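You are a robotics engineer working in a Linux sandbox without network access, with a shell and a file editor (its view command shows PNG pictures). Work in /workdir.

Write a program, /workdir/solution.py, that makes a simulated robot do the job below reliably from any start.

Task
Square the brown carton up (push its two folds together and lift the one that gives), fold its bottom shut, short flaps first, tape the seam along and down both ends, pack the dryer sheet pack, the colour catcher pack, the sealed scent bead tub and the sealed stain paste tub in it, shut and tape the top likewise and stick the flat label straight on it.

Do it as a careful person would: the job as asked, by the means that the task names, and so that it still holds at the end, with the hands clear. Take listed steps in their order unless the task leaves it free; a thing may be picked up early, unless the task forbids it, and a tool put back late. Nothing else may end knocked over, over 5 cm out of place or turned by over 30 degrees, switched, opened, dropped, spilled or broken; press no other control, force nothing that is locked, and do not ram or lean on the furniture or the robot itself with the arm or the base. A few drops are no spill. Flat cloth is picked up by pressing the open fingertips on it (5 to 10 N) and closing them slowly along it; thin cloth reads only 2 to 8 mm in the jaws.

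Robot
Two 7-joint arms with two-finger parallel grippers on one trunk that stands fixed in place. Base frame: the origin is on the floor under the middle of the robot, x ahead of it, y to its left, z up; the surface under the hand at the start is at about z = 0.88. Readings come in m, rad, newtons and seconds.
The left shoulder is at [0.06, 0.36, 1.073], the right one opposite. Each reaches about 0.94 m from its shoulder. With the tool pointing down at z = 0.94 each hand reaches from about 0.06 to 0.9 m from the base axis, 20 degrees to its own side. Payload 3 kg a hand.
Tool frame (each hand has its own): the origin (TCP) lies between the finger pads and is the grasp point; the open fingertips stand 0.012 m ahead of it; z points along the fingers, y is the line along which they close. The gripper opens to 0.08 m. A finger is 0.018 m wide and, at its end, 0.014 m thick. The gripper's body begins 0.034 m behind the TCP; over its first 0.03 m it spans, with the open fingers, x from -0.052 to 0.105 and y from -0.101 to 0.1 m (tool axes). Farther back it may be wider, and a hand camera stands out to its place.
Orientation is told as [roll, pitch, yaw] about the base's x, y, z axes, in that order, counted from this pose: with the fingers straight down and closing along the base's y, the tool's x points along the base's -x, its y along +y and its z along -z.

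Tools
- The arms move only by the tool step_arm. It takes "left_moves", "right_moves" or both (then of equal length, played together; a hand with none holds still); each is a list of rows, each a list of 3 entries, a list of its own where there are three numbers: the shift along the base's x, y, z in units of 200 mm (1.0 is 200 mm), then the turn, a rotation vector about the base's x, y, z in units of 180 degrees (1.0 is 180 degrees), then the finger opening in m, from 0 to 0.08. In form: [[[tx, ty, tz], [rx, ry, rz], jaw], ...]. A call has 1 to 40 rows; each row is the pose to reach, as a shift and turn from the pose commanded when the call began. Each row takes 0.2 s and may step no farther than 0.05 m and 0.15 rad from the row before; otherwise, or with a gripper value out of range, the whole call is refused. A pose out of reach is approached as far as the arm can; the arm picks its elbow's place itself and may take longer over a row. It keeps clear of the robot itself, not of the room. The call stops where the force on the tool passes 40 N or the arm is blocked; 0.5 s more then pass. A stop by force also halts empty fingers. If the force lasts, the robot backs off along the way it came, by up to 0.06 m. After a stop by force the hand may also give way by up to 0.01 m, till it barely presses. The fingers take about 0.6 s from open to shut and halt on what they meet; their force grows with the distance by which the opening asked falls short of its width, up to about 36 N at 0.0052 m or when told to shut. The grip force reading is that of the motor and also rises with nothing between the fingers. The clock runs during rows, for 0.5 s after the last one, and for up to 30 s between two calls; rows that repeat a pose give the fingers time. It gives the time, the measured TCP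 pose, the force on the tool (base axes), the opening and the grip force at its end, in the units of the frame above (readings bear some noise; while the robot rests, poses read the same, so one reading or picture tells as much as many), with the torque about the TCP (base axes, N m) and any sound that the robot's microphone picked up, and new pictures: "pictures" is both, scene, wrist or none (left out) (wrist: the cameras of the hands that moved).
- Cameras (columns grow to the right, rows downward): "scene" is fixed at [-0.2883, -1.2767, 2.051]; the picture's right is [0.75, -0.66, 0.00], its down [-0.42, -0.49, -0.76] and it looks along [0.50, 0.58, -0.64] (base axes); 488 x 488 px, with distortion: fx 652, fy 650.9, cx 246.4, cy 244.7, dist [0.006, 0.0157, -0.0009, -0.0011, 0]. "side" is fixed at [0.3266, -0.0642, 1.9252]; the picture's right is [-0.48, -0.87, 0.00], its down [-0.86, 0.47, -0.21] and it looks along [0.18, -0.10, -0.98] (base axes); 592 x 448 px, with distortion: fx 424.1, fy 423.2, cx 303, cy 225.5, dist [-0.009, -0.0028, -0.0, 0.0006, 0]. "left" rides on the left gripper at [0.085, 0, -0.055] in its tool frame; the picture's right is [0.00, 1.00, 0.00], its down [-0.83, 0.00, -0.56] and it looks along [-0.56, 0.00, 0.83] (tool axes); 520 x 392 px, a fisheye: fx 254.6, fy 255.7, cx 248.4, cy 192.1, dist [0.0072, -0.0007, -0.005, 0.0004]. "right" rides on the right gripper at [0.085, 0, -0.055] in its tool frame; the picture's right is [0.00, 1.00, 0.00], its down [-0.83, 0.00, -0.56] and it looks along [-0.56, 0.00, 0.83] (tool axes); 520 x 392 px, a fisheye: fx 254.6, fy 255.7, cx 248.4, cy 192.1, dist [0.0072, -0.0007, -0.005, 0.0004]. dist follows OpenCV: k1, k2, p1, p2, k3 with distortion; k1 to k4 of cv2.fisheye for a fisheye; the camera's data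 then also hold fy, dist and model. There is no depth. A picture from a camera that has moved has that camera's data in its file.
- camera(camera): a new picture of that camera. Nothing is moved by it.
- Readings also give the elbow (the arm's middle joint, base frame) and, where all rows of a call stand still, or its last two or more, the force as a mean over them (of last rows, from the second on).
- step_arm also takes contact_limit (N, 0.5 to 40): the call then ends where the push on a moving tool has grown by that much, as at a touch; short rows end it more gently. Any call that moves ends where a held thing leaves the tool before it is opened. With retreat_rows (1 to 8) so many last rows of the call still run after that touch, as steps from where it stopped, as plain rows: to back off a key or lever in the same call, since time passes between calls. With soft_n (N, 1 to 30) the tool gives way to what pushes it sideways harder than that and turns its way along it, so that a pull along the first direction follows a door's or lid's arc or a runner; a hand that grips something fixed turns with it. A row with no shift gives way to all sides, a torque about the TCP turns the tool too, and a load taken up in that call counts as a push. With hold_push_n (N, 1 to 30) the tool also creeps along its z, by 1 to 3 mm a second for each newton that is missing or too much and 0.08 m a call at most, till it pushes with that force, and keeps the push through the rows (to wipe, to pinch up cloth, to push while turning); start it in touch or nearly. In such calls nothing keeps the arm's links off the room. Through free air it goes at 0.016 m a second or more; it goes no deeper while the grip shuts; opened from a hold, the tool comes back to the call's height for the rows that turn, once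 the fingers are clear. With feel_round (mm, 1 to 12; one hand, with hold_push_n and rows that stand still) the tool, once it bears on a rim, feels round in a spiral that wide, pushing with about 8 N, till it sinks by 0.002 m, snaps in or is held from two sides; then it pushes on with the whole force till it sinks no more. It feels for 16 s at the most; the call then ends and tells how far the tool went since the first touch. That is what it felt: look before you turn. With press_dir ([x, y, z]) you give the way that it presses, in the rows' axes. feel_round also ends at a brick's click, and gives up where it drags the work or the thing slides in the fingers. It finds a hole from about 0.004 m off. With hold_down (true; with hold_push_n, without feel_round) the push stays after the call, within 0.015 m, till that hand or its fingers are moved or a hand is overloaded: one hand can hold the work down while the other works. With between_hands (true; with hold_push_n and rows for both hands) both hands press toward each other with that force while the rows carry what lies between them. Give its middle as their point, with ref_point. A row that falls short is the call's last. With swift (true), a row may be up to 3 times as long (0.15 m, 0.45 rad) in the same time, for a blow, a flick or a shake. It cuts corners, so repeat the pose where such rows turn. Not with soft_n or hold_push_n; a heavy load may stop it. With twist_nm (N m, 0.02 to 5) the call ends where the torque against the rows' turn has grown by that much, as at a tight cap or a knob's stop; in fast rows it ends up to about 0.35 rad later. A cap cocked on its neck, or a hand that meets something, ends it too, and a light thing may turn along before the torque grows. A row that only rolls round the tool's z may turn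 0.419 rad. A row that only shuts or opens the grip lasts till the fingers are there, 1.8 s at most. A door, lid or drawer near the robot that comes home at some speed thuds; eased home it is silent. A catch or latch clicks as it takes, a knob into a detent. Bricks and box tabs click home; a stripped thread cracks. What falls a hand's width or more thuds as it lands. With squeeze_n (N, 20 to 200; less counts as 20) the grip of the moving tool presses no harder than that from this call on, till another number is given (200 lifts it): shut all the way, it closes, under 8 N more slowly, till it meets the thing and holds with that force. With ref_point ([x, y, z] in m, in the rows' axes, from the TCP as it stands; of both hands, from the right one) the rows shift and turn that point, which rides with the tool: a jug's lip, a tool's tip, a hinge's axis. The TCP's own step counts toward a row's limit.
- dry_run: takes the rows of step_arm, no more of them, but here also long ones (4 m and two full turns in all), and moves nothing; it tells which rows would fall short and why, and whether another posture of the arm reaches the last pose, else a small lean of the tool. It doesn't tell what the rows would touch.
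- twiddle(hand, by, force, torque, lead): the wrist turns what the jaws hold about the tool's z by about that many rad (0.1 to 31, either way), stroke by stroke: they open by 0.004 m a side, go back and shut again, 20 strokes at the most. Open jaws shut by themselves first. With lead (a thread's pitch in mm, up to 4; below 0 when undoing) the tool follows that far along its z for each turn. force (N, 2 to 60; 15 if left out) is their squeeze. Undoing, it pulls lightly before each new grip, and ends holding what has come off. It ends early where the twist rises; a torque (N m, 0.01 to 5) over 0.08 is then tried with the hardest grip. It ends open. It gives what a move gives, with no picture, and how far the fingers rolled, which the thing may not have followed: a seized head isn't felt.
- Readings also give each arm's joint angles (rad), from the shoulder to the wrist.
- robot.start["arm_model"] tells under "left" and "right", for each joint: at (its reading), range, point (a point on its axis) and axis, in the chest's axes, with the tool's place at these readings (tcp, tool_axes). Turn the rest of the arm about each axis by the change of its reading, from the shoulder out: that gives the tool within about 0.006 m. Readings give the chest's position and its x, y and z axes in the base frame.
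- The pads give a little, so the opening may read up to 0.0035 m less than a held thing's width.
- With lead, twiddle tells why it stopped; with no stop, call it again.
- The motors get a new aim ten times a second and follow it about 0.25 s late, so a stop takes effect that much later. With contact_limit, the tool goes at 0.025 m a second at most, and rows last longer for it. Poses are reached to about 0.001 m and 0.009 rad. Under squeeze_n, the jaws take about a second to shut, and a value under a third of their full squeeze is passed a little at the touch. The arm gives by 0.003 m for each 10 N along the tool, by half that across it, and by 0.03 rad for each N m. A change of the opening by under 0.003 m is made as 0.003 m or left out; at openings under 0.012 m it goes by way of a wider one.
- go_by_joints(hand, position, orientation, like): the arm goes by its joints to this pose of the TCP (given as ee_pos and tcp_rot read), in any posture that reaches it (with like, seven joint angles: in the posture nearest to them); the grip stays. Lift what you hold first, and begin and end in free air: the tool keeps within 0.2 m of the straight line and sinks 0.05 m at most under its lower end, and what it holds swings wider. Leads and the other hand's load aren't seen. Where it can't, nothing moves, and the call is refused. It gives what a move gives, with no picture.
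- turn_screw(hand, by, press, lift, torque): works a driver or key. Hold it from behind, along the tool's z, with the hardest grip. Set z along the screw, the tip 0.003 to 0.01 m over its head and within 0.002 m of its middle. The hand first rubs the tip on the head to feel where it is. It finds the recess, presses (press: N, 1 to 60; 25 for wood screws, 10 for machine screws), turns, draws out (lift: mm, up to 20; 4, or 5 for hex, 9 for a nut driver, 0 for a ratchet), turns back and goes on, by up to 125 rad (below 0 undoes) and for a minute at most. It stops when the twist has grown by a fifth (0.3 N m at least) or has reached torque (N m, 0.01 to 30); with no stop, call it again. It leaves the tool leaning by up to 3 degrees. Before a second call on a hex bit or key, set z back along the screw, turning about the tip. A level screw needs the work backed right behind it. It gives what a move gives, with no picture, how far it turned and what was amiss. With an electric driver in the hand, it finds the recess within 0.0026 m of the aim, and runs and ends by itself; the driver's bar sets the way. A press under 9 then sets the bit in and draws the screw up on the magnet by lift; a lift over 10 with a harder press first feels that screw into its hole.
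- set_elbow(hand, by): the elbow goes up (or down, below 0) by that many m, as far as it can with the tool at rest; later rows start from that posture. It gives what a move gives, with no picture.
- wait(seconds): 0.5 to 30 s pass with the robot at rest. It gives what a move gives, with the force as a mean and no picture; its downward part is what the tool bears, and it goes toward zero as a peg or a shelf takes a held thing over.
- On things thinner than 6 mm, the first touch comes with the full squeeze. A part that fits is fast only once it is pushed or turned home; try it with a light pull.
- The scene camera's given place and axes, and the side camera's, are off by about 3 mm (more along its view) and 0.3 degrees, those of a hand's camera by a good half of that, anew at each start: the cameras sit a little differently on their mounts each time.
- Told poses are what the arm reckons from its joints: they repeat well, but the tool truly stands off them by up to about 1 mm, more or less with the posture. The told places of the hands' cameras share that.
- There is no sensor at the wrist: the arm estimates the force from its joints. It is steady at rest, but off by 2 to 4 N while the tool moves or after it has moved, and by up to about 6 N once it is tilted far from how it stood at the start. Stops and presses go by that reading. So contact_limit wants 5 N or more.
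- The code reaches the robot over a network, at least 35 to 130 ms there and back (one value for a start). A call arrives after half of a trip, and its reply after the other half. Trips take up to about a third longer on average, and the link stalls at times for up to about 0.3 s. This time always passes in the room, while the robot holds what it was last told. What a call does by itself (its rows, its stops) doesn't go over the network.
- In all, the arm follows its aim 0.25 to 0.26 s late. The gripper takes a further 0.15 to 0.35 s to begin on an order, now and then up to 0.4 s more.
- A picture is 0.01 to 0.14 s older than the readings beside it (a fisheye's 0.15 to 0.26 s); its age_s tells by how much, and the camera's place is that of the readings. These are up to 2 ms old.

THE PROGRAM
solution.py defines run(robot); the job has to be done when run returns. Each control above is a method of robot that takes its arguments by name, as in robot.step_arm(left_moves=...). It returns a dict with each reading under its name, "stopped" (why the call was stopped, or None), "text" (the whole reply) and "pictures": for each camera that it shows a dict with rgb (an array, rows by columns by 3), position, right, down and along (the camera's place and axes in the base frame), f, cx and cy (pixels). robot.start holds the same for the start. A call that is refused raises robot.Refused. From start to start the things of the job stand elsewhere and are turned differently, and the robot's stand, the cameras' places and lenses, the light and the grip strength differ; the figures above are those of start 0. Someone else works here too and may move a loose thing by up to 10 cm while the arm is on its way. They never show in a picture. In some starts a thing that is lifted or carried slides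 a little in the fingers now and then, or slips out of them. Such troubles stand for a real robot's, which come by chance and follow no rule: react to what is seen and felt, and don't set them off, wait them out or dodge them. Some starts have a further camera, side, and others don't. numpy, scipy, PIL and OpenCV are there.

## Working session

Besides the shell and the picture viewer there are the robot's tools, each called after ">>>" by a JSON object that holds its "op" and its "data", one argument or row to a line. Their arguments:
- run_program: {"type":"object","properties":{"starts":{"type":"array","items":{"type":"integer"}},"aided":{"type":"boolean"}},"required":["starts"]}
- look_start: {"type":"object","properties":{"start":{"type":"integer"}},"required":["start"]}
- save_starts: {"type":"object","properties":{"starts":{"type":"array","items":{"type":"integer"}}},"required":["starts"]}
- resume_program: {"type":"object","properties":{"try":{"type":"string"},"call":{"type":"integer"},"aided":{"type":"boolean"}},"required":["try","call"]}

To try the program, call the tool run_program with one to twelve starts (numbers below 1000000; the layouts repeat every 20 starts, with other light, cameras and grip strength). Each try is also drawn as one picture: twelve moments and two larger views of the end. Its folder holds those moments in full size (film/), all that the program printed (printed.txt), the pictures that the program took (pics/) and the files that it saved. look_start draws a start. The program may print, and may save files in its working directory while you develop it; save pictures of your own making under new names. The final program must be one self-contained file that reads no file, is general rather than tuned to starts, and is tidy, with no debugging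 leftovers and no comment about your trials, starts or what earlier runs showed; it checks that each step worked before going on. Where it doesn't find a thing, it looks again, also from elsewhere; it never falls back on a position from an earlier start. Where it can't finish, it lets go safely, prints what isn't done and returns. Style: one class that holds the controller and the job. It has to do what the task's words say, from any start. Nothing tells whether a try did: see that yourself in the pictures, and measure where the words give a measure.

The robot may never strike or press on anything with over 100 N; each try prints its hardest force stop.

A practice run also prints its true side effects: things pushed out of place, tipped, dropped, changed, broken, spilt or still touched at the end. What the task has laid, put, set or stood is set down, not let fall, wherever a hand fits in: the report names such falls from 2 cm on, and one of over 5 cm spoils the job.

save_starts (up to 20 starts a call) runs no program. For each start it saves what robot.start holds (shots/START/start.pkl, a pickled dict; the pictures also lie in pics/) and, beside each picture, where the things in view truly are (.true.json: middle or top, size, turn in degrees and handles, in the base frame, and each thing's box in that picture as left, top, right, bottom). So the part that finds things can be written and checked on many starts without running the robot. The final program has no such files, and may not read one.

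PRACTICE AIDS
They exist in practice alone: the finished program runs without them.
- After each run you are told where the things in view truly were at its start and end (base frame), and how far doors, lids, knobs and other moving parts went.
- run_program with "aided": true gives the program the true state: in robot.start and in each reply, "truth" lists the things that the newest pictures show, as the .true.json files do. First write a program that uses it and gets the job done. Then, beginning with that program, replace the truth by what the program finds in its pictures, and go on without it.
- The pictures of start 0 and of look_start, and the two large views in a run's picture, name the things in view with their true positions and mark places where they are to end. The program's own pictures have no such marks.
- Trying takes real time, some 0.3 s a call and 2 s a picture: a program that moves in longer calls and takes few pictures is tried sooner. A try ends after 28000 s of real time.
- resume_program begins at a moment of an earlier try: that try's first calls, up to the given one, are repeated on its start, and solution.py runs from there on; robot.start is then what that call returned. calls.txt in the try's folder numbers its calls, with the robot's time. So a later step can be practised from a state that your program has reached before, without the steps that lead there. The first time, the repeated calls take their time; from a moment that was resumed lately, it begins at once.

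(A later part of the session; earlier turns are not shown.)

```bash
cd /workdir && cat dev/job.py
```

```text
import numpy as np
import cv2
from scipy.spatial.transform import Rotation as Rot

X, Y, Z = np.eye(3)
DOWN = np.diag([-1.0, 1.0, -1.0])
SIDE = {"left": 1.0, "right": -1.0}

LENGTH, WIDTH, HEIGHT, CARD, FLAP = 0.21, 0.185, 0.091, 0.0035, 0.094
SHORT_HINGE = 0.041
TIP_EDGE = np.array([-0.009, 0.0, 0.012])
HEEL = np.array([-0.052, 0.0, -0.034])


def vec(*values):
    return np.array(values, float)


def unit(v):
    return np.asarray(v, float) / np.linalg.norm(v)


def turn(axis, degrees):
    return Rot.from_rotvec(unit(axis) * np.radians(degrees)).as_matrix()


def tool(z, x):
    z = unit(z)
    x = unit(x - z * np.dot(x, z))
    return np.column_stack([x, np.cross(z, x), z])


def cos(degrees):
    return np.cos(np.radians(degrees))


def sin(degrees):
    return np.sin(np.radians(degrees))


GUN_GRIP = vec(-0.186, 0.034, 0.0)
GUN_HOLD = DOWN


class Packer:
    def __init__(self, robot):
        self.robot = robot
        self.now = robot.start
        self.aim = {hand: self.measured(hand) for hand in SIDE}
        self.jaw = {hand: 0.08 for hand in SIDE}
        self.table = 0.88

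    def measured(self, hand):
        return (np.array(self.now[hand + "_ee_pos"], float),
                Rot.from_euler("xyz", self.now[hand + "_tcp_rot"]).as_matrix() @ DOWN)

    def force(self, hand):
        return np.array(self.now.get(hand + "_mean force", self.now[hand + "_wrist_force"]), float)

    def play(self, rows, **options):
        count = len(next(iter(rows.values())))
        for first in range(0, count, 40):
            moves = {}
            for hand, path in rows.items():
                p0, R0 = self.aim[hand]
                moves[hand + "_moves"] = [[((p - p0) / 0.2).tolist(),
                                           (Rot.from_matrix(R @ R0.T).as_rotvec() / np.pi).tolist(), float(jaw)]
                                          for p, R, jaw in path[first:first + 40]]
            self.now = self.robot.step_arm(**moves, **options)
            short = "out of reach" in self.now["text"]
            loose = short or self.now["stopped"] or "soft_n" in options or "hold_push_n" in options
            for hand, path in rows.items():
                p, R, self.jaw[hand] = path[first:first + 40][-1]
                self.aim[hand] = self.measured(hand) if loose else (p, R)
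            if self.now["stopped"]:
                return False
        return True

    def go(self, left=None, right=None, speed=0.2, spin=0.65, hold=0, **options):
        ways = {}
        for hand, way in (("left", left), ("right", right)):
            if way is None:
                continue
            ways[hand] = [(*self.aim[hand], self.jaw[hand])]
            for point in [way] if isinstance(way, tuple) else way:
                point = point + (None,) * (3 - len(point))
                ways[hand].append(tuple(old if new is None else new for new, old in zip(point, ways[hand][-1])))
        rows = {hand: [] for hand in ways}
        for k in range(1, max(len(way) for way in ways.values())):
            legs = {hand: (way[min(k - 1, len(way) - 1)], way[min(k, len(way) - 1)]) for hand, way in ways.items()}
            turns = {hand: Rot.from_matrix(b[1] @ a[1].T).as_rotvec() for hand, (a, b) in legs.items()}
            seconds = max(max(np.linalg.norm(b[0] - a[0]) / speed, np.linalg.norm(turns[hand]) / spin)
                          for hand, (a, b) in legs.items())
            count = max(1, int(np.ceil(seconds / 0.2 - 1e-6)))
            for hand, (a, b) in legs.items():
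                rows[hand] += [(a[0] + t * (b[0] - a[0]), Rot.from_rotvec(t * turns[hand]).as_matrix() @ a[1], b[2])
                               for t in np.arange(1, count + 1) / count]
        return self.play({hand: path + path[-1:] * hold for hand, path in rows.items()}, **options)

    def free(self, *hands):
        for hand in hands or SIDE:
            self.aim[hand] = self.measured(hand)

    def swing(self, hand, p, R, like):
        self.now = self.robot.go_by_joints(hand=hand, position=p.tolist(), like=list(like),
                                           orientation=Rot.from_matrix(R @ DOWN.T).as_euler("xyz").tolist())
        self.free(hand)

    def both(self, pairs, **options):
        return self.go(left=[pair[0] for pair in pairs], right=[pair[1] for pair in pairs], **options)

    # ---- squaring

    def drag_flat(self):
        middle, along = self.find_flat()
        self.go(right=[(middle + 0.15 * Z, tool(-Z, np.cross(along, Z)), 0.08), (middle + 0.035 * Z,)],
                left=(self.spot + vec(-0.05, 0.37, 0.27), tool(-Z, Y), 0.05))
        self.go(right=(middle + 0.01 * Z,), contact_limit=8)
        self.go(right=(vec(*self.spot[:2], self.aim["right"][0][2]), DOWN), speed=0.05, spin=0.3, hold_push_n=8)
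        self.go(right=(self.spot + 0.1 * Z,))
        self.free()

    def fold_poses(self, fold, angle, press, shift=0.0, tilt=-8.0, cover=0.0045, lean=0.0, up=0.0):
        corner = fold - shift * Y
        R = turn(X, -tilt) @ tool(-Z, Y)
        height = 0.002 + 0.012 * cos(tilt) + 0.009 * abs(sin(tilt))

        def wall(z):
            return CARD * sin(angle) - max(0.0, z - CARD * (1 + cos(angle))) * cos(angle) / sin(angle)

        stop = max(wall(height + p[2]) - p[1] for p in (R @ TIP_EDGE, R @ vec(-0.009, 0, 0.007), R @ HEEL))
        edge = corner + vec(0, -LENGTH - WIDTH * cos(angle) - CARD * sin(angle),
                            CARD + WIDTH * sin(angle) - CARD * cos(angle))
        slope = min(lean, 90 - angle)
        tip = edge + cover * vec(0, sin(slope), -cos(slope))
        R2 = turn(X, lean) @ tool(-Z, Y)
        return ((corner + vec(0, stop - press / 2, height + up), R, 0.05),
                (tip - R2 @ vec(0.009, 0, 0.012) + vec(0, press / 2, up), R2, 0.05))

    def square_up(self):
        middle, along = self.find_flat()
        fold = middle + (LENGTH + WIDTH) / 2 * Y

        def arc(*steps, **options):
            self.both([self.fold_poses(fold, *step) for step in steps], **options)
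            self.note("arc %s" % (steps[-1],))

        arc((2, -0.016, 0, -8, 0.0045, 0, 0.1), (2, -0.016, 0, -8, 0.0045, 0, 0.02))
        arc((2, -0.016), (2, 0.016), (7, 0.017, 0.002), (14, 0.016, 0.006), speed=0.03)
        arc((20, 0.009, 0.03), (28, 0.007, 0.08), (36, 0.006, 0.125), (40, 0.005, 0.13, 8), speed=0.06)
        arc((50, 0.004, 0.13, 20), (60, 0.004, 0.13, 24), (68, 0.003, 0.13, 24, 0.0045, 8), speed=0.06)
        arc((76, 0.001, 0.13, 24, 0.006, 14), (82, 0.0, 0.13, 24, 0.015, 14), (88, 0.0, 0.13, 24, 0.035, 8), speed=0.05)
        self.go(right=(None,), hold=8, hold_push_n=12)
        self.note("pinned")
        self.state()
        corner = fold - 0.13 * Y

        def on_top(hand, angle, up):
            along = 0.04 if hand == "left" else LENGTH - 0.015
            return (corner + vec(0, -along - WIDTH * cos(angle), 2 * CARD + WIDTH * sin(angle) + 0.013 + up),
                    turn(X, -12 * SIDE[hand]) @ tool(-Z, Y))

        p = self.aim["left"][0]
        self.go(left=[(p + vec(0, 0.01, 0.03),), (p + vec(0, 0.015, 0.23),), on_top("left", 88, 0.025)])
        self.go(left=on_top("left", 88, -0.005), speed=0.03)
        self.note("on top")
        p = self.aim["right"][0]
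        self.go(right=[(p + vec(0, -0.008, 0.015),), (p + vec(0, -0.008, 0.07),)], speed=0.1)
        self.free("right")
        self.go(right=[on_top("right", 88, 0.015), on_top("right", 88, -0.005)], speed=0.04)
        p = self.aim["left"][0]
        self.go(left=[(p + 0.03 * Z,), (p + vec(0, 0.17, 0.06),)])
        self.go(right=[on_top("right", a, -0.004) for a in range(90, 131, 4)], speed=0.06)
        self.note("over")
        self.now = self.robot.wait(seconds=25)
        self.note("overbent")
        self.go(right=[on_top("right", a, -0.004) for a in range(128, 87, -4)], speed=0.06)
        self.go(right=on_top("right", 88, 0.03), speed=0.04)
        self.note("square")

    # ---- turning the carton over

    def squeeze_poses(self, axis, roll, tilt, gap):
        R = turn(Y, roll) @ turn(X, -tilt) @ tool(Y, Z)
        right = axis - (LENGTH / 2 + CARD + gap + 0.009 * abs(sin(tilt))) * Y - R @ vec(0, 0, 0.012)
        pivot = turn(Z, 12) @ turn(X, 24) @ tool(-Y, Z)
        left = axis + (LENGTH / 2 + CARD + gap) * Y - pivot @ vec(0.009, 0.014 * np.sign(-pivot[1, 1]), 0.012)
        return (left, pivot, 0.0), (right, R, 0.07)

    def roll_over(self, centre, half, grip, goal, rolls, tilts):
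        """half: half sizes (x, z) at the start; grip: axis from the centre."""
        def squeeze(k, gap, up):
            angle = k * (rolls[1] - rolls[0])
            c = centre + k * (goal - centre)
            c[2] = self.table + up + half[0] * abs(sin(angle)) + half[1] * abs(cos(angle))
            return self.squeeze_poses(c + turn(Y, angle) @ grip, rolls[0] + angle, tilts[0] + k * (tilts[1] - tilts[0]), gap)

        self.both([squeeze(0, 0.04, 0.12), squeeze(0, 0.03, 0)])
        self.note("beside")
        self.both([squeeze(0, -0.005, 0)], speed=0.03, hold=2)
        self.note("squeezed")
        self.both([squeeze(0, -0.005, 0.012)], speed=0.04)
        self.both([squeeze(k, -0.005, 0.012) for k in np.linspace(0, 1, 19)[1:]], speed=0.12, spin=0.5)
        self.note("turned")
        self.both([squeeze(1, -0.005, 0.0), squeeze(1, 0.01, 0.0)], speed=0.03)
        self.both([squeeze(1, 0.03, 0.03)])
        self.note("down")

    def stand_up(self):
        centre = self.find_lying()
        self.go(right=(centre + vec(-0.02, -0.2, 0.2), DOWN), left=(centre + vec(-0.02, 0.22, 0.2), DOWN))
        self.roll_over(centre, (HEIGHT / 2 + FLAP, WIDTH / 2 + CARD), 0.028 * Z, self.spot, (-90, 0), (0, 0))
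        self.centre = vec(*self.spot[:2], self.table + HEIGHT / 2 + FLAP)

    # ---- folding

    def short_pose(self, hand, angle, away=0.0, jaw=0.08, up=0.0):
        s = SIDE[hand]
        lever = 0.032
        point = vec(-0.034, s * (LENGTH / 2 + CARD / 2 - lever * sin(angle) + CARD / 2 * cos(angle) + away),
                    SHORT_HINGE + lever * cos(angle) + CARD / 2 * sin(angle) + up)
        R = turn(Y, 35) @ turn(X, s * 18 * angle / 92) @ tool(-s * Y, Z)
        return self.centre + point - R @ (TIP_EDGE - s * (jaw / 2 + 0.014) * Y), R, jaw

    def far_pose(self, angle, up=0.0):
        lever = 0.072
        point = vec(WIDTH / 2 + CARD / 2 - lever * sin(angle) + CARD / 2 * cos(angle), -0.02,
                    HEIGHT / 2 + lever * cos(angle) + CARD / 2 * sin(angle) + up)
        R = turn(Y, 25) @ DOWN
        return self.centre + point - R @ vec(0.009, 0, 0.012) + 0.018 * max(0.0, sin(angle - 65)) * Z, R, 0.08

    def near_pose(self, angle, up=0.0, out=0.0):
        lever, jaw = 0.076, 0.035
        point = vec(-(WIDTH / 2 + CARD / 2 - lever * sin(angle) + CARD / 2 * cos(angle)), LENGTH / 2 - 0.02 + out,
                    HEIGHT / 2 + lever * cos(angle) + CARD / 2 * sin(angle) + up)
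        R = turn(X, 25) @ tool(-Y, Z)
        return self.centre + point - R @ TIP_EDGE + jaw / 2 * X, R, jaw

    def fold_flaps(self, first=0):
        self.both([[self.short_pose(h, 0, 0.03) for h in SIDE]])
        for angles in ((0, 15, 30), (45, 60), (70, 80, 90, 95)):
            self.both([[self.short_pose(h, a) for h in SIDE] for a in angles], speed=0.03)
            self.note("short %d" % angles[-1])
        for jaws in ((0.076, 0.072, 0.068, 0.064, 0.06), (0.056, 0.052, 0.048, 0.044), (0.04, 0.036, 0.032, 0.028)):
            self.both([[self.short_pose(h, 95, jaw=jaw) for h in SIDE] for jaw in jaws])
            self.note("pinch %.3f" % jaws[-1], ("scene", "right"))
        self.go(right=[self.short_pose("right", 95, jaw=0.04, up=0.005), self.short_pose("right", 95, 0.06, 0.04, 0.005)], speed=0.05)
        self.note("right out")
        self.go(right=[(self.aim["right"][0] + vec(0, -0.01, 0.15),), self.far_pose(-10, 0.06), self.far_pose(-10)])
        self.note("behind")
        for angles in ((0, 10, 20, 30), (40, 50, 60), (70, 80, 92)):
            self.go(right=[self.far_pose(a) for a in angles], speed=0.05)
            self.note("far %d" % angles[-1])
        self.go(left=[self.short_pose("left", 95, jaw=0.06, up=0.005), self.short_pose("left", 95, 0.06, 0.06, 0.005)], speed=0.05)
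        self.note("left out")
        self.go(left=[self.near_pose(10, out=0.05), self.near_pose(10)])
        for angles in ((20, 30, 40), (50, 60, 70), (80, 90, 94)):
            self.go(left=[self.near_pose(a) for a in angles], speed=0.05)
            self.note("near %d" % angles[-1])
        self.go(right=self.far_pose(90, 0.08))
        self.note("held")

    # ---- taping

    def take_gun(self):
        roller, G = self.find_gun()
        self.gun_home = roller, G
        R = G @ GUN_HOLD
        p = roller + G @ GUN_GRIP
        self.go(right=[(p + 0.12 * Z, R, 0.06), (p + 0.04 * Z,)])
        self.go(right=(p,), speed=0.06, hold=1)
        self.note("at gun")
        self.go(right=(None, None, 0.0), hold=2)
        self.go(right=(p + 0.03 * Z,), speed=0.06)
        self.go(right=(p + 0.25 * Z,))

    def gun_pose(self, along, up, lean):
        B = turn(Z, self.yaw)
        G = B @ turn(X, -lean) @ np.column_stack([-Z, -Y, -X])
        return self.centre + B @ vec(0, along, HEIGHT / 2 + CARD / 2 + up) + G @ GUN_GRIP, G @ GUN_HOLD

    def hold_pose(self, along, up, across=0.0, jaw=0.08, tilt=50, yaw=-145):
        B = turn(Z, self.yaw)
        R = turn(Z, self.yaw + yaw) @ turn(X, tilt) @ tool(-Y, Z)
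        return self.centre + B @ vec(across, along, HEIGHT / 2 + CARD / 2 + up) - R @ TIP_EDGE, R, jaw

    def slide(self, goal, yaw):
        def pose(centre, yaw, up):
            return centre + (HEIGHT / 2 + CARD / 2 + 0.012 + up) * Z, turn(Z, yaw) @ tool(-Z, -Y), 0.08

        goal = vec(*goal[:2], self.centre[2])
        self.go(right=pose(self.centre, self.yaw, 0.075))
        self.go(right=pose(self.centre, self.yaw, -0.005), speed=0.05)
        self.note("pressed")
        self.go(right=pose(goal, yaw, -0.005), speed=0.06, spin=0.35)
        self.note("slid")
        self.go(right=pose(goal, yaw, 0.08), speed=0.06)
        self.centre, self.yaw = goal, yaw
```

```bash
cd /workdir && cat dev/harness.py && cat mk.py && cat /tmp/s.py && cat mont.py && cat kin.py && cat ortho.py
```

```text
import pickle, copy
np.set_printoptions(precision=4, suppress=True, linewidth=160)


class Spy:
    def __init__(self, robot, owner):
        self._r, self._o = robot, owner
        self.start, self.Refused = robot.start, robot.Refused

    def __getattr__(self, name):
        def call(**k):
            o = self._o
            o.states[o.n] = copy.deepcopy({a: v for a, v in o.__dict__.items() if a not in ("robot", "now", "states", "shots", "truth", "quiet")})
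            r = getattr(self._r, name)(**k)
            o.n += 1
            extra = [l for l in r["text"].split("\n") if not l.startswith(("left_", "right_", "chest", "clock", "truth", "left joints", "right joints", "stops so far"))]
            if extra and name != "camera":
                print("   [%d]" % o.n, " | ".join(extra)[:330])
            if name == "camera":
                o.truth.update({t["name"]: t for t in r.get("truth", [])})
                o.shots.append((getattr(o, "tag", ""), k["camera"], r["pictures"][k["camera"]], {t["name"]: t for t in r.get("truth", [])}, {h: o.measured(h) for h in SIDE}))
            return r
        return call


class Dev(Packer):
    def __init__(self, robot):
        self.n, self.states, self.shots = 0, {}, []
        self.truth = {t["name"]: t for t in robot.start.get("truth", [])}
        self.quiet = False
        Packer.__init__(self, Spy(robot, self))
        if STATE:
            self.__dict__.update(pickle.loads(STATE))
        elif "supplies work board" in self.truth:
            self.spot = vec(*self.truth["supplies work board"]["centre"]) + vec(-0.065, -0.34, -0.006)

    def snap(self, cam, tag=""):
        self.tag = tag
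        return self.robot.camera(camera=cam)

    def note(self, tag="", cams=("scene",)):
        T = {}
        if not self.quiet:
            for cam in cams:
                T.update({t["name"]: t for t in self.snap(cam, tag).get("truth", [])})
        b = T.get("brown carton", {})
        J = {"".join(w[0] if w != "bottom" else "B" for w in k.split()[2:]): t["now"] for k, t in T.items() if "now" in t and "carton" in k}
        a = J.get("lw", J.get("rw", 180 - J.get("bw", 180)))
        print("[%d] %s" % (self.n, tag), b.get("centre"), b.get("yaw"), b.get("tilt"), "a=%.1f" % a,
              " ".join("%s=%.0f" % (k[:2], v) for k, v in sorted(J.items()) if k[-1] == "f" and abs(v) > 0.9),
              "F", np.round(self.force("left")), np.round(self.force("right")),
              "err", *[np.round(1000 * (self.measured(h)[0] - self.aim[h][0])).astype(int) for h in SIDE],
              *([] if "red tape gun" not in T else ["gun", np.round(1000 * GUN_HOLD @ self.measured("right")[1].T @ (np.array(T["red tape gun"]["centre"]) - self.measured("right")[0])), self.now["right_gripper_width"]]))

    def state(self, tag=""):
        s = "[%d] %s t=%.1f" % (self.n, tag, self.now["clock"])
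        for h in SIDE:
            s += "\n     %s p=%s F=%s T=%s w=%.4f q=%s" % (h[0], self.measured(h)[0], self.now[h + "_wrist_force"], self.now[h + "_torque"], self.now[h + "_gripper_width"], np.round(self.now[h + "_joint angles"], 2))
        print(s)

    def true_flat(self):
        self.snap("scene")
        b = self.truth["brown carton"]
        u = turn(Z, b["yaw"]) @ X
        return vec(*b["centre"][:2], 0.88) + (0.1975 - 0.105) * u, u

    def true_lying(self):
        self.snap("scene")
        b = self.truth["brown carton"]
        return vec(*b["centre"][:2], 0.88 + WIDTH / 2 + CARD)

    def true_carton(self):
        T = {t["name"]: t for t in self.snap("scene")["truth"]}
        b = T["brown carton"]
        yaw = b["yaw"] + 90
        self.yaw += (yaw - self.yaw + 90) % 180 - 90
        self.centre = vec(*T["brown carton inside"]["centre" if "centre" in T["brown carton inside"] else "top"][:2], b["centre"][2])

    def true_gun(self):
        self.go(right=(self.spot + vec(0.05, -0.35, 0.28), DOWN))
        g = {"yaw": 4.0, "handles": [[0.457, -0.704, 0.921]]}
        G = turn(Z, g["yaw"])
        return np.array(g["handles"][0]) - G @ vec(-0.234, 0.034, 0), G

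    def __getattr__(self, name):
        if name.startswith("find_"):
            return getattr(self, "true_" + name[5:])

    def finish(self):
        self.states[self.n] = copy.deepcopy({a: v for a, v in self.__dict__.items() if a not in ("robot", "now", "states", "shots", "truth", "quiet")})
        pickle.dump(self.shots, open("shots.pkl", "wb"))
        pickle.dump(self.states, open("states.pkl", "wb"))


def run(robot):
    c = Dev(robot)
    try:
        script(c)
    finally:
        c.finish()
import sys,glob,pickle,textwrap,os,re
code=sys.argv[1]
if os.path.exists(code): code=open(code).read()
state=b''
if len(sys.argv)>2:
    d=sorted(glob.glob(f'runs/{sys.argv[2]}*'))[-1]
    state=pickle.dumps(pickle.load(open(d+'/states.pkl','rb'))[int(sys.argv[3])])
job=open('dev/job.py').read().split('\ndef run(robot):')[0]
open('solution.py','w').write(job+'\nSTATE = %r\n'%state+open('dev/harness.py').read()+'\n\ndef script(c):\n'+textwrap.indent(code,'    ')+'\n')
compile(open('solution.py').read(),'solution.py','exec')
c.yaw=0
c.go(left=[(c.aim["left"][0]+0.08*Z,),(c.aim["left"][0]+vec(0,0.15,0.12),)],speed=0.1)
c.find_carton()
c.slide(vec(0.49,-0.30),-55); c.note("free")
c.take_gun(); c.note("lifted",("scene","right"))
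c.yaw+=180; c.find_carton()
c.go(left=c.hold_pose(0.05,0.08)); c.note("above",("scene","left"))
c.go(left=c.hold_pose(0.05,-0.01),speed=0.04); c.note("held",("scene","left"))
c.find_carton()
c.go(right=[(c.gun_pose(-0.16,0.05,-25)[0]+vec(0,-0.12,0),c.gun_pose(-0.16,0.05,-25)[1]),c.gun_pose(-0.15,0.03,-25)]); c.note("up",("scene","left","right")); c.state()
c.go(right=c.gun_pose(-0.135,-0.06,-25)); c.note("by wall"); c.state()
c.quiet=True
for k in range(12):
    c.go(right=c.gun_pose(-0.123+0.001*k,-0.06+0.002*(k%2),-25),speed=0.02,hold=4); c.note("wall %s T %s w %s"%(k,c.now["right_torque"],c.now["right_gripper_width"]))
import sys,pickle,cv2,numpy as np,glob
run=sys.argv[1]
d=sorted(glob.glob(f'runs/{run}*'))[-1]
S=pickle.load(open(d+'/shots.pkl','rb'))
idx=eval(sys.argv[2]) if len(sys.argv)>2 and sys.argv[2]!='all' else range(len(S))
cols=int(sys.argv[3]) if len(sys.argv)>3 else 3
W=int(sys.argv[4]) if len(sys.argv)>4 else 520
ims=[]
for i in idx:
    if i>=len(S): break
    tag,cam,pic=S[i][:3]
    im=pic['rgb'][:,:,::-1]
    s=min(W/im.shape[1],W*0.77/im.shape[0])
    im=cv2.resize(im,None,fx=s,fy=s,interpolation=cv2.INTER_CUBIC if s>1 else cv2.INTER_AREA)
    c=np.zeros((int(W*0.77)+1,W+1,3),np.uint8); c[:im.shape[0],:im.shape[1]]=im
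    cv2.putText(c,f'{i} {tag} {cam}',(3,14),0,0.5,(0,255,255),1)
    ims.append(c)
while len(ims)%cols: ims.append(np.zeros_like(ims[0]))
cv2.imwrite('v/m.png',np.vstack([np.hstack(ims[i:i+cols]) for i in range(0,len(ims),cols)]))
import pickle,numpy as np
from scipy.spatial.transform import Rotation as Rot
M=pickle.load(open('/workdir/shots/11/start.pkl','rb'))['arm_model']
CH=np.array([0,0,1.0731])
def fk(h,q):
    m=M[h]; R=np.eye(3); t=np.zeros(3); P=[];A=[]
    for i in range(7):
        a=np.array(m['axis'][i]); a/=np.linalg.norm(a); p=np.array(m['point'][i])
        P.append(R@p+t+CH); A.append(R@a)
        Ri=Rot.from_rotvec(a*(q[i]-m['at'][i])).as_matrix()
        t=R@(p-Ri@p)+t; R=R@Ri
    return R@np.array(m['tcp'])+t+CH, R@np.array(m['tool_axes']).T, np.array(P), np.array(A)
def ik(h,p,R,q,iters=150,center=0.05):
    lo,hi=np.array(M[h]['range']).T; q=np.array(q,float)
    for k in range(iters):
        p0,R0,P,A=fk(h,q)
        e=np.r_[p-p0,0.3*Rot.from_matrix(R@R0.T).as_rotvec()]
        J=np.vstack([np.cross(A,p0-P).T,0.3*A.T])
        Jp=J.T@np.linalg.inv(J@J.T+1e-4*np.eye(6))
        z=(2*q-lo-hi)/(hi-lo)
        dq=Jp@e+(np.eye(7)-Jp@J)@(-center*z**5*6)*(k<iters-15)
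        dq*=min(1,0.2/(np.abs(dq).max()+1e-9))
        q=np.clip(q+dq,lo,hi)
    p0,R0,P,A=fk(h,q)
    return q,np.linalg.norm(p-p0)+0.3*np.linalg.norm(Rot.from_matrix(R@R0.T).as_rotvec()),np.minimum(q-lo,hi-q).min(),P
import numpy as np,cv2,pickle
def project(pic,P):
    d=np.asarray(P,float)-pic['position']
    x,y,z=d@pic['right'],d@pic['down'],d@pic['along']
    k=pic['dist']
    if pic['model']=='fisheye':
        r=np.hypot(x,y)+1e-12; t=np.arctan2(r,z)
        s=t*(1+k[0]*t**2+k[1]*t**4+k[2]*t**6+k[3]*t**8)/r
        a,b=x*s,y*s
    else:
        a,b=x/z,y/z; r2=a*a+b*b; s=1+k[0]*r2+k[1]*r2*r2+k[4]*r2**3
        a,b=a*s+2*k[2]*a*b+k[3]*(r2+2*a*a),b*s+k[2]*(r2+2*b*b)+2*k[3]*a*b
    return np.stack([pic['f']*a+pic['cx'],pic['fy']*b+pic['cy']],-1)
def ortho(pic,x0,x1,y0,y1,z,res):
    xs=np.arange(x1,x0,-res); ys=np.arange(y1,y0,-res)
    Xg,Yg=np.meshgrid(xs,ys,indexing='ij')
    uv=project(pic,np.stack([Xg,Yg,np.full_like(Xg,z)],-1)).astype(np.float32)
    return cv2.remap(np.ascontiguousarray(pic['rgb'][:,:,::-1]),uv[...,0],uv[...,1],cv2.INTER_CUBIC)
```

```bash
cd /workdir && cat runs/039_start11/printed.txt | cut -c1-260 | head -70; cat runs/039_start11/calls.txt | tail -50 | cut -c1-150
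```

```text
[87] pressed [0.411, -0.317, 1.019] -93.0 90 a=89.9 bB=90 fB=90 lB=90 rB=90 F [-1. -1. -0.] [-0. -2. 10.] err [0 0 0] [1 0 5]
[89] slid [0.421, -0.234, 1.019] -125.0 90 a=87.9 bB=90 fB=90 lB=90 rB=90 F [-1. -2. -1.] [-2. -4. 11.] err [0 0 0] [1 0 6]
[91] free [0.422, -0.235, 1.019] -126.0 90 a=88.2 bB=52 fB=51 ft=1 lB=89 rB=89 F [-1. -2. -2.] [-3. -1. -2.] err [0 0 0] [1 0 0]
[95] at gun [0.422, -0.235, 1.019] -126.0 90 a=88.2 bB=52 fB=51 lB=89 rB=89 F [-1. -1. -1.] [-1. -1.  0.] err [0 0 0] [0 0 1] gun [47. 17. -1.] 0.0601
[100] lifted [0.422, -0.235, 1.019] -126.0 90 a=88.2 bB=52 fB=51 ft=1 lB=89 rB=89 F [-1. -2. -1.] [-0.  0. -4.] err [ 0 -1  0] [0 0 0] gun [47. 17. -1.] 0.022
[104] above [0.422, -0.235, 1.019] -126.0 90 a=88.2 bB=52 fB=51 lB=89 rB=89 F [-2. -0.  0.] [-1. -0. -4.] err [0 0 1] [1 1 1] gun [47. 17. -2.] 0.022
[107] held [0.418, -0.232, 1.019] -126.0 90 a=87.9 bB=90 fB=90 lB=90 rB=90 F [-1. -2. 16.] [-2. -2. -5.] err [ 1  0 10] [0 0 1] gun [47. 17. -1.] 0.022
   [109] right hand out of reach, approached as far as the arm can: row 9 (row 9: the arm is stretched; short by 0.033 m and 0.122 rad)
[112] up [0.418, -0.232, 1.019] -126.0 90 a=87.9 bB=90 fB=90 ft=4 lB=90 rB=90 F [-1. -1. 16.] [-2. -1. -6.] err [ 1  0 10] [0 0 0] gun [47. 17. -1.] 0.022
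[112]  t=166.6
     l p=[ 0.4706 -0.3293  1.0808] F=[-1.2, -1.3, 16.4] T=[0.02, 0.2, 0.29] w=0.0794 q=[ 1.43  0.64 -0.6   1.42  1.08  0.79  1.94]
     r p=[ 0.5848 -0.4241  1.225 ] F=[-1.7, -0.6, -6.4] T=[0.03, 0.22, -0.21] w=0.0220 q=[-0.13  0.81 -0.19  0.47  0.34  2.74  0.35]
   [113] right hand out of reach, approached as far as the arm can: row 8 (row 8: the arm would meet the other arm; short by 0.029 m and 0.07 rad) | the right forearm leant on something, up to 6 N
[114] by wall [0.404, -0.235, 1.019] -120.0 90 a=87.9 bB=90 fB=90 lB=90 rB=90 F [-6.  2. 17.] [ 3. -4. -2.] err [-1  1 10] [0 0 0] gun [46. 17. 16.] 0.022
[114]  t=169.5
     l p=[ 0.4685 -0.3288  1.0809] F=[-6.0, 2.5, 16.6] T=[0.04, 0.28, 0.34] w=0.0799 q=[ 1.44  0.64 -0.6   1.43  1.08  0.78  1.94]
     r p=[ 0.6274 -0.1561  1.1746] F=[2.8, -3.6, -2.3] T=[-0.62, -0.66, 0.31] w=0.0220 q=[-0.37  1.2   1.22  0.77  0.33  2.25  1.87]
   [115] the right wrist leant on something, up to 36 N | stopped in row 13 (right hand): the arm was blocked; the commanded pose is now the measured one
[115] wall 0 T [0.0, -0.12, -0.31] w 0.022 None None None a=0.0  F [-1. -2.  4.] [-3.  2. -3.] err [ 0  0 12] [0 0 0]
   [116] the right wrist leant on something, up to 28 N
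[116] wall 1 T [-0.1, 0.0, -0.35] w 0.022 None None None a=0.0  F [-1. -2.  5.] [-2.  0. -4.] err [ 1  0 12] [ 0 -1 -1]
[117] wall 2 T [-0.03, -0.01, -0.16] w 0.022 None None None a=0.0  F [-1. -2.  5.] [-0.  1. -4.] err [ 1  0 12] [ 0  0 -1]
[118] wall 3 T [0.03, 0.17, -0.22] w 0.022 None None None a=0.0  F [-1. -2.  5.] [-1.  1. -5.] err [ 1  0 12] [ 0  0 -2]
[119] wall 4 T [0.08, -0.03, -0.49] w 0.022 None None None a=0.0  F [-1. -2.  5.] [-3.  1. -4.] err [ 1  0 12] [ 0  0 -1]
[120] wall 5 T [0.19, -0.06, -0.39] w 0.022 None None None a=0.0  F [-1. -2.  5.] [-0.  1. -4.] err [ 1  0 12] [ 0  0 -2]
[121] wall 6 T [0.31, -0.15, -0.18] w 0.022 None None None a=0.0  F [-1. -2.  5.] [ 1.  4. -3.] err [ 1  0 12] [ 0  0 -1]
[122] wall 7 T [0.32, -0.26, -0.31] w 0.022 None None None a=0.0  F [-1. -2.  6.] [-1.  4. -3.] err [ 0 -1 12] [ 0  0 -1]
[123] wall 8 T [0.48, -0.29, -0.17] w 0.022 None None None a=0.0  F [-1. -2.  6.] [ 0.  4. -3.] err [ 0 -1 12] [ 0  0 -1]
[124] wall 9 T [0.77, -0.29, 0.01] w 0.022 None None None a=0.0  F [-2. -3.  6.] [ 2.  5. -5.] err [ 0 -1 12] [ 0  0 -1]
[125] wall 10 T [0.78, -0.15, -0.09] w 0.022 None None None a=0.0  F [-2. -3.  6.] [ 2.  4. -5.] err [ 0 -1 12] [ 0  1 -1]
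[126] wall 11 T [0.79, -0.03, -0.02] w 0.022 None None None a=0.0  F [-2. -3.  6.] [ 2.  5. -7.] err [-1 -1 12] [ 0  1 -2]
77 130.3 s step_arm
78 130.3 s camera
79 131.5 s step_arm
80 131.6 s camera
81 131.7 s camera
82 131.8 s camera
83 134.8 s step_arm
84 134.9 s camera
85 138.9 s step_arm
86 141.1 s step_arm
87 141.1 s camera
88 144.3 s step_arm
89 144.4 s camera
90 146.6 s step_arm
91 146.7 s camera
92 149.3 s step_arm
93 151.1 s step_arm
94 152.7 s step_arm
95 152.8 s camera
96 154.4 s step_arm
97 155.8 s step_arm
98 157.6 s step_arm
99 157.6 s camera
100 157.7 s camera
101 157.8 s camera
102 160.1 s step_arm
103 160.2 s camera
104 160.3 s camera
105 163.3 s step_arm
106 163.4 s camera
107 163.5 s camera
108 163.6 s camera
109 166.6 s step_arm
110 166.7 s camera
111 166.8 s camera
112 166.8 s camera
113 169.5 s step_arm
114 169.6 s camera
115 172.7 s step_arm
116 174.9 s step_arm
117 176.4 s step_arm
118 178.0 s step_arm
119 179.6 s step_arm
120 181.2 s step_arm
121 182.8 s step_arm
122 184.4 s step_arm
123 186.0 s step_arm
124 187.6 s step_arm
125 189.2 s step_arm
126 190.8 s step_arm
```

```bash
cd /workdir && python3 mont.py 039 all 4 400 && cat /tmp/k.py
```

```text
import sys; sys.path.insert(0,'dev'); sys.path.insert(0,'.')
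from kin import *
from job import *
from multiprocessing import Pool
np.set_printoptions(precision=2,suppress=True,linewidth=200)
grip=vec(-0.188,0.034,0)
def line(a,b,r,n=7): return [(*(a+(b-a)*t),r) for t in np.linspace(0,1,n)]
def hand(p,R): return line(p+R@vec(0,-.075,-.07),p+R@vec(0,.075,-.07),.035)+line(p+R@vec(0,0,-.1),p+R@vec(0,0,-.25),.05)+[(*(p+R@vec(.09,0,-.065)),.025)]
def dist(A,B):
    A,B=np.array(A),np.array(B)
    return (np.linalg.norm(A[:,None,:3]-B[None,:,:3],axis=2)-A[:,None,3]-B[None,:,3]).min()
def study(a):
  dx,dy,phi,gt,xo,yo=a
  B=turn(Z,phi); res=[]
  for top in (1.066,0.978):
    c=vec(xo+dx,yo+dy,top)
    Rl=turn(Z,min(0,phi-125))@turn(X,50)@tool(-Y,Z); cl=c+0.014*Z+B@(0.03*Y)
    ql,el,ml,Pl=ik('left',cl,Rl,[0.4,0.39,0.54,1.6,1.3,0.7,1.5],iters=60)
    L=hand(cl,Rl)+line(Pl[3],Pl[5],.06)+line(Pl[1],Pl[3],.07)
    q=[-0.17,0.01,-0.5,2.03,1.2,1.5,0.81]; M=[];S=[];D=[]
    for y,z,psi in ((-0.122,-0.055,-25),(-0.122,0,-20),(-0.095,0.014,-10),(0.1,0.014,20),(0.122,0,55),(0.122,-0.055,55)):
        Gm=B@turn(X,-psi)@np.column_stack([-Z,-Y,-X])
        o=c+z*Z+B@(y*Y); p=o+Gm@grip; R=Gm@turn(Y,-gt)@DOWN
        q,e,m,P=ik('right',p,R,q,iters=60)
        H=hand(p,R)+line(o,o+Gm@vec(-.29,.034,0),.025)+[(*(o+Gm@vec(-.104,.059,0)),.055)]
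        sh=vec(.06,-.36,1.073)
        M.append(m if e<0.002 else -e); S.append(dist(H,line(sh-.3*Z,sh,.085)+line(sh,P[3],.065)))
        if y!=0.1: D.append(dist(H+line(P[3],P[5],.06),L))
    res.append("m %5.2f(%d) self %5.2f arms %5.2f left %5.2f"%(min(M),np.argmin(M),min(S),min(D),ml if el<.002 else -el))
  return a,res
if __name__=='__main__':
  A=[(dx,dy,phi,gt,xo,yo) for dx,dy,xo,yo,phi in ((-.1,.05,.56,-.32,130),(-.1,.15,.56,-.38,130),(-.05,0,.54,-.30,125),(0,0,.52,-.28,120),(0,.2,.52,-.38,115),(.067,.154,.52,-.38,105)) for gt in (-15,0,15)]
  for a,r in Pool().map(study,A): print(a,*r,sep=' | ')
```

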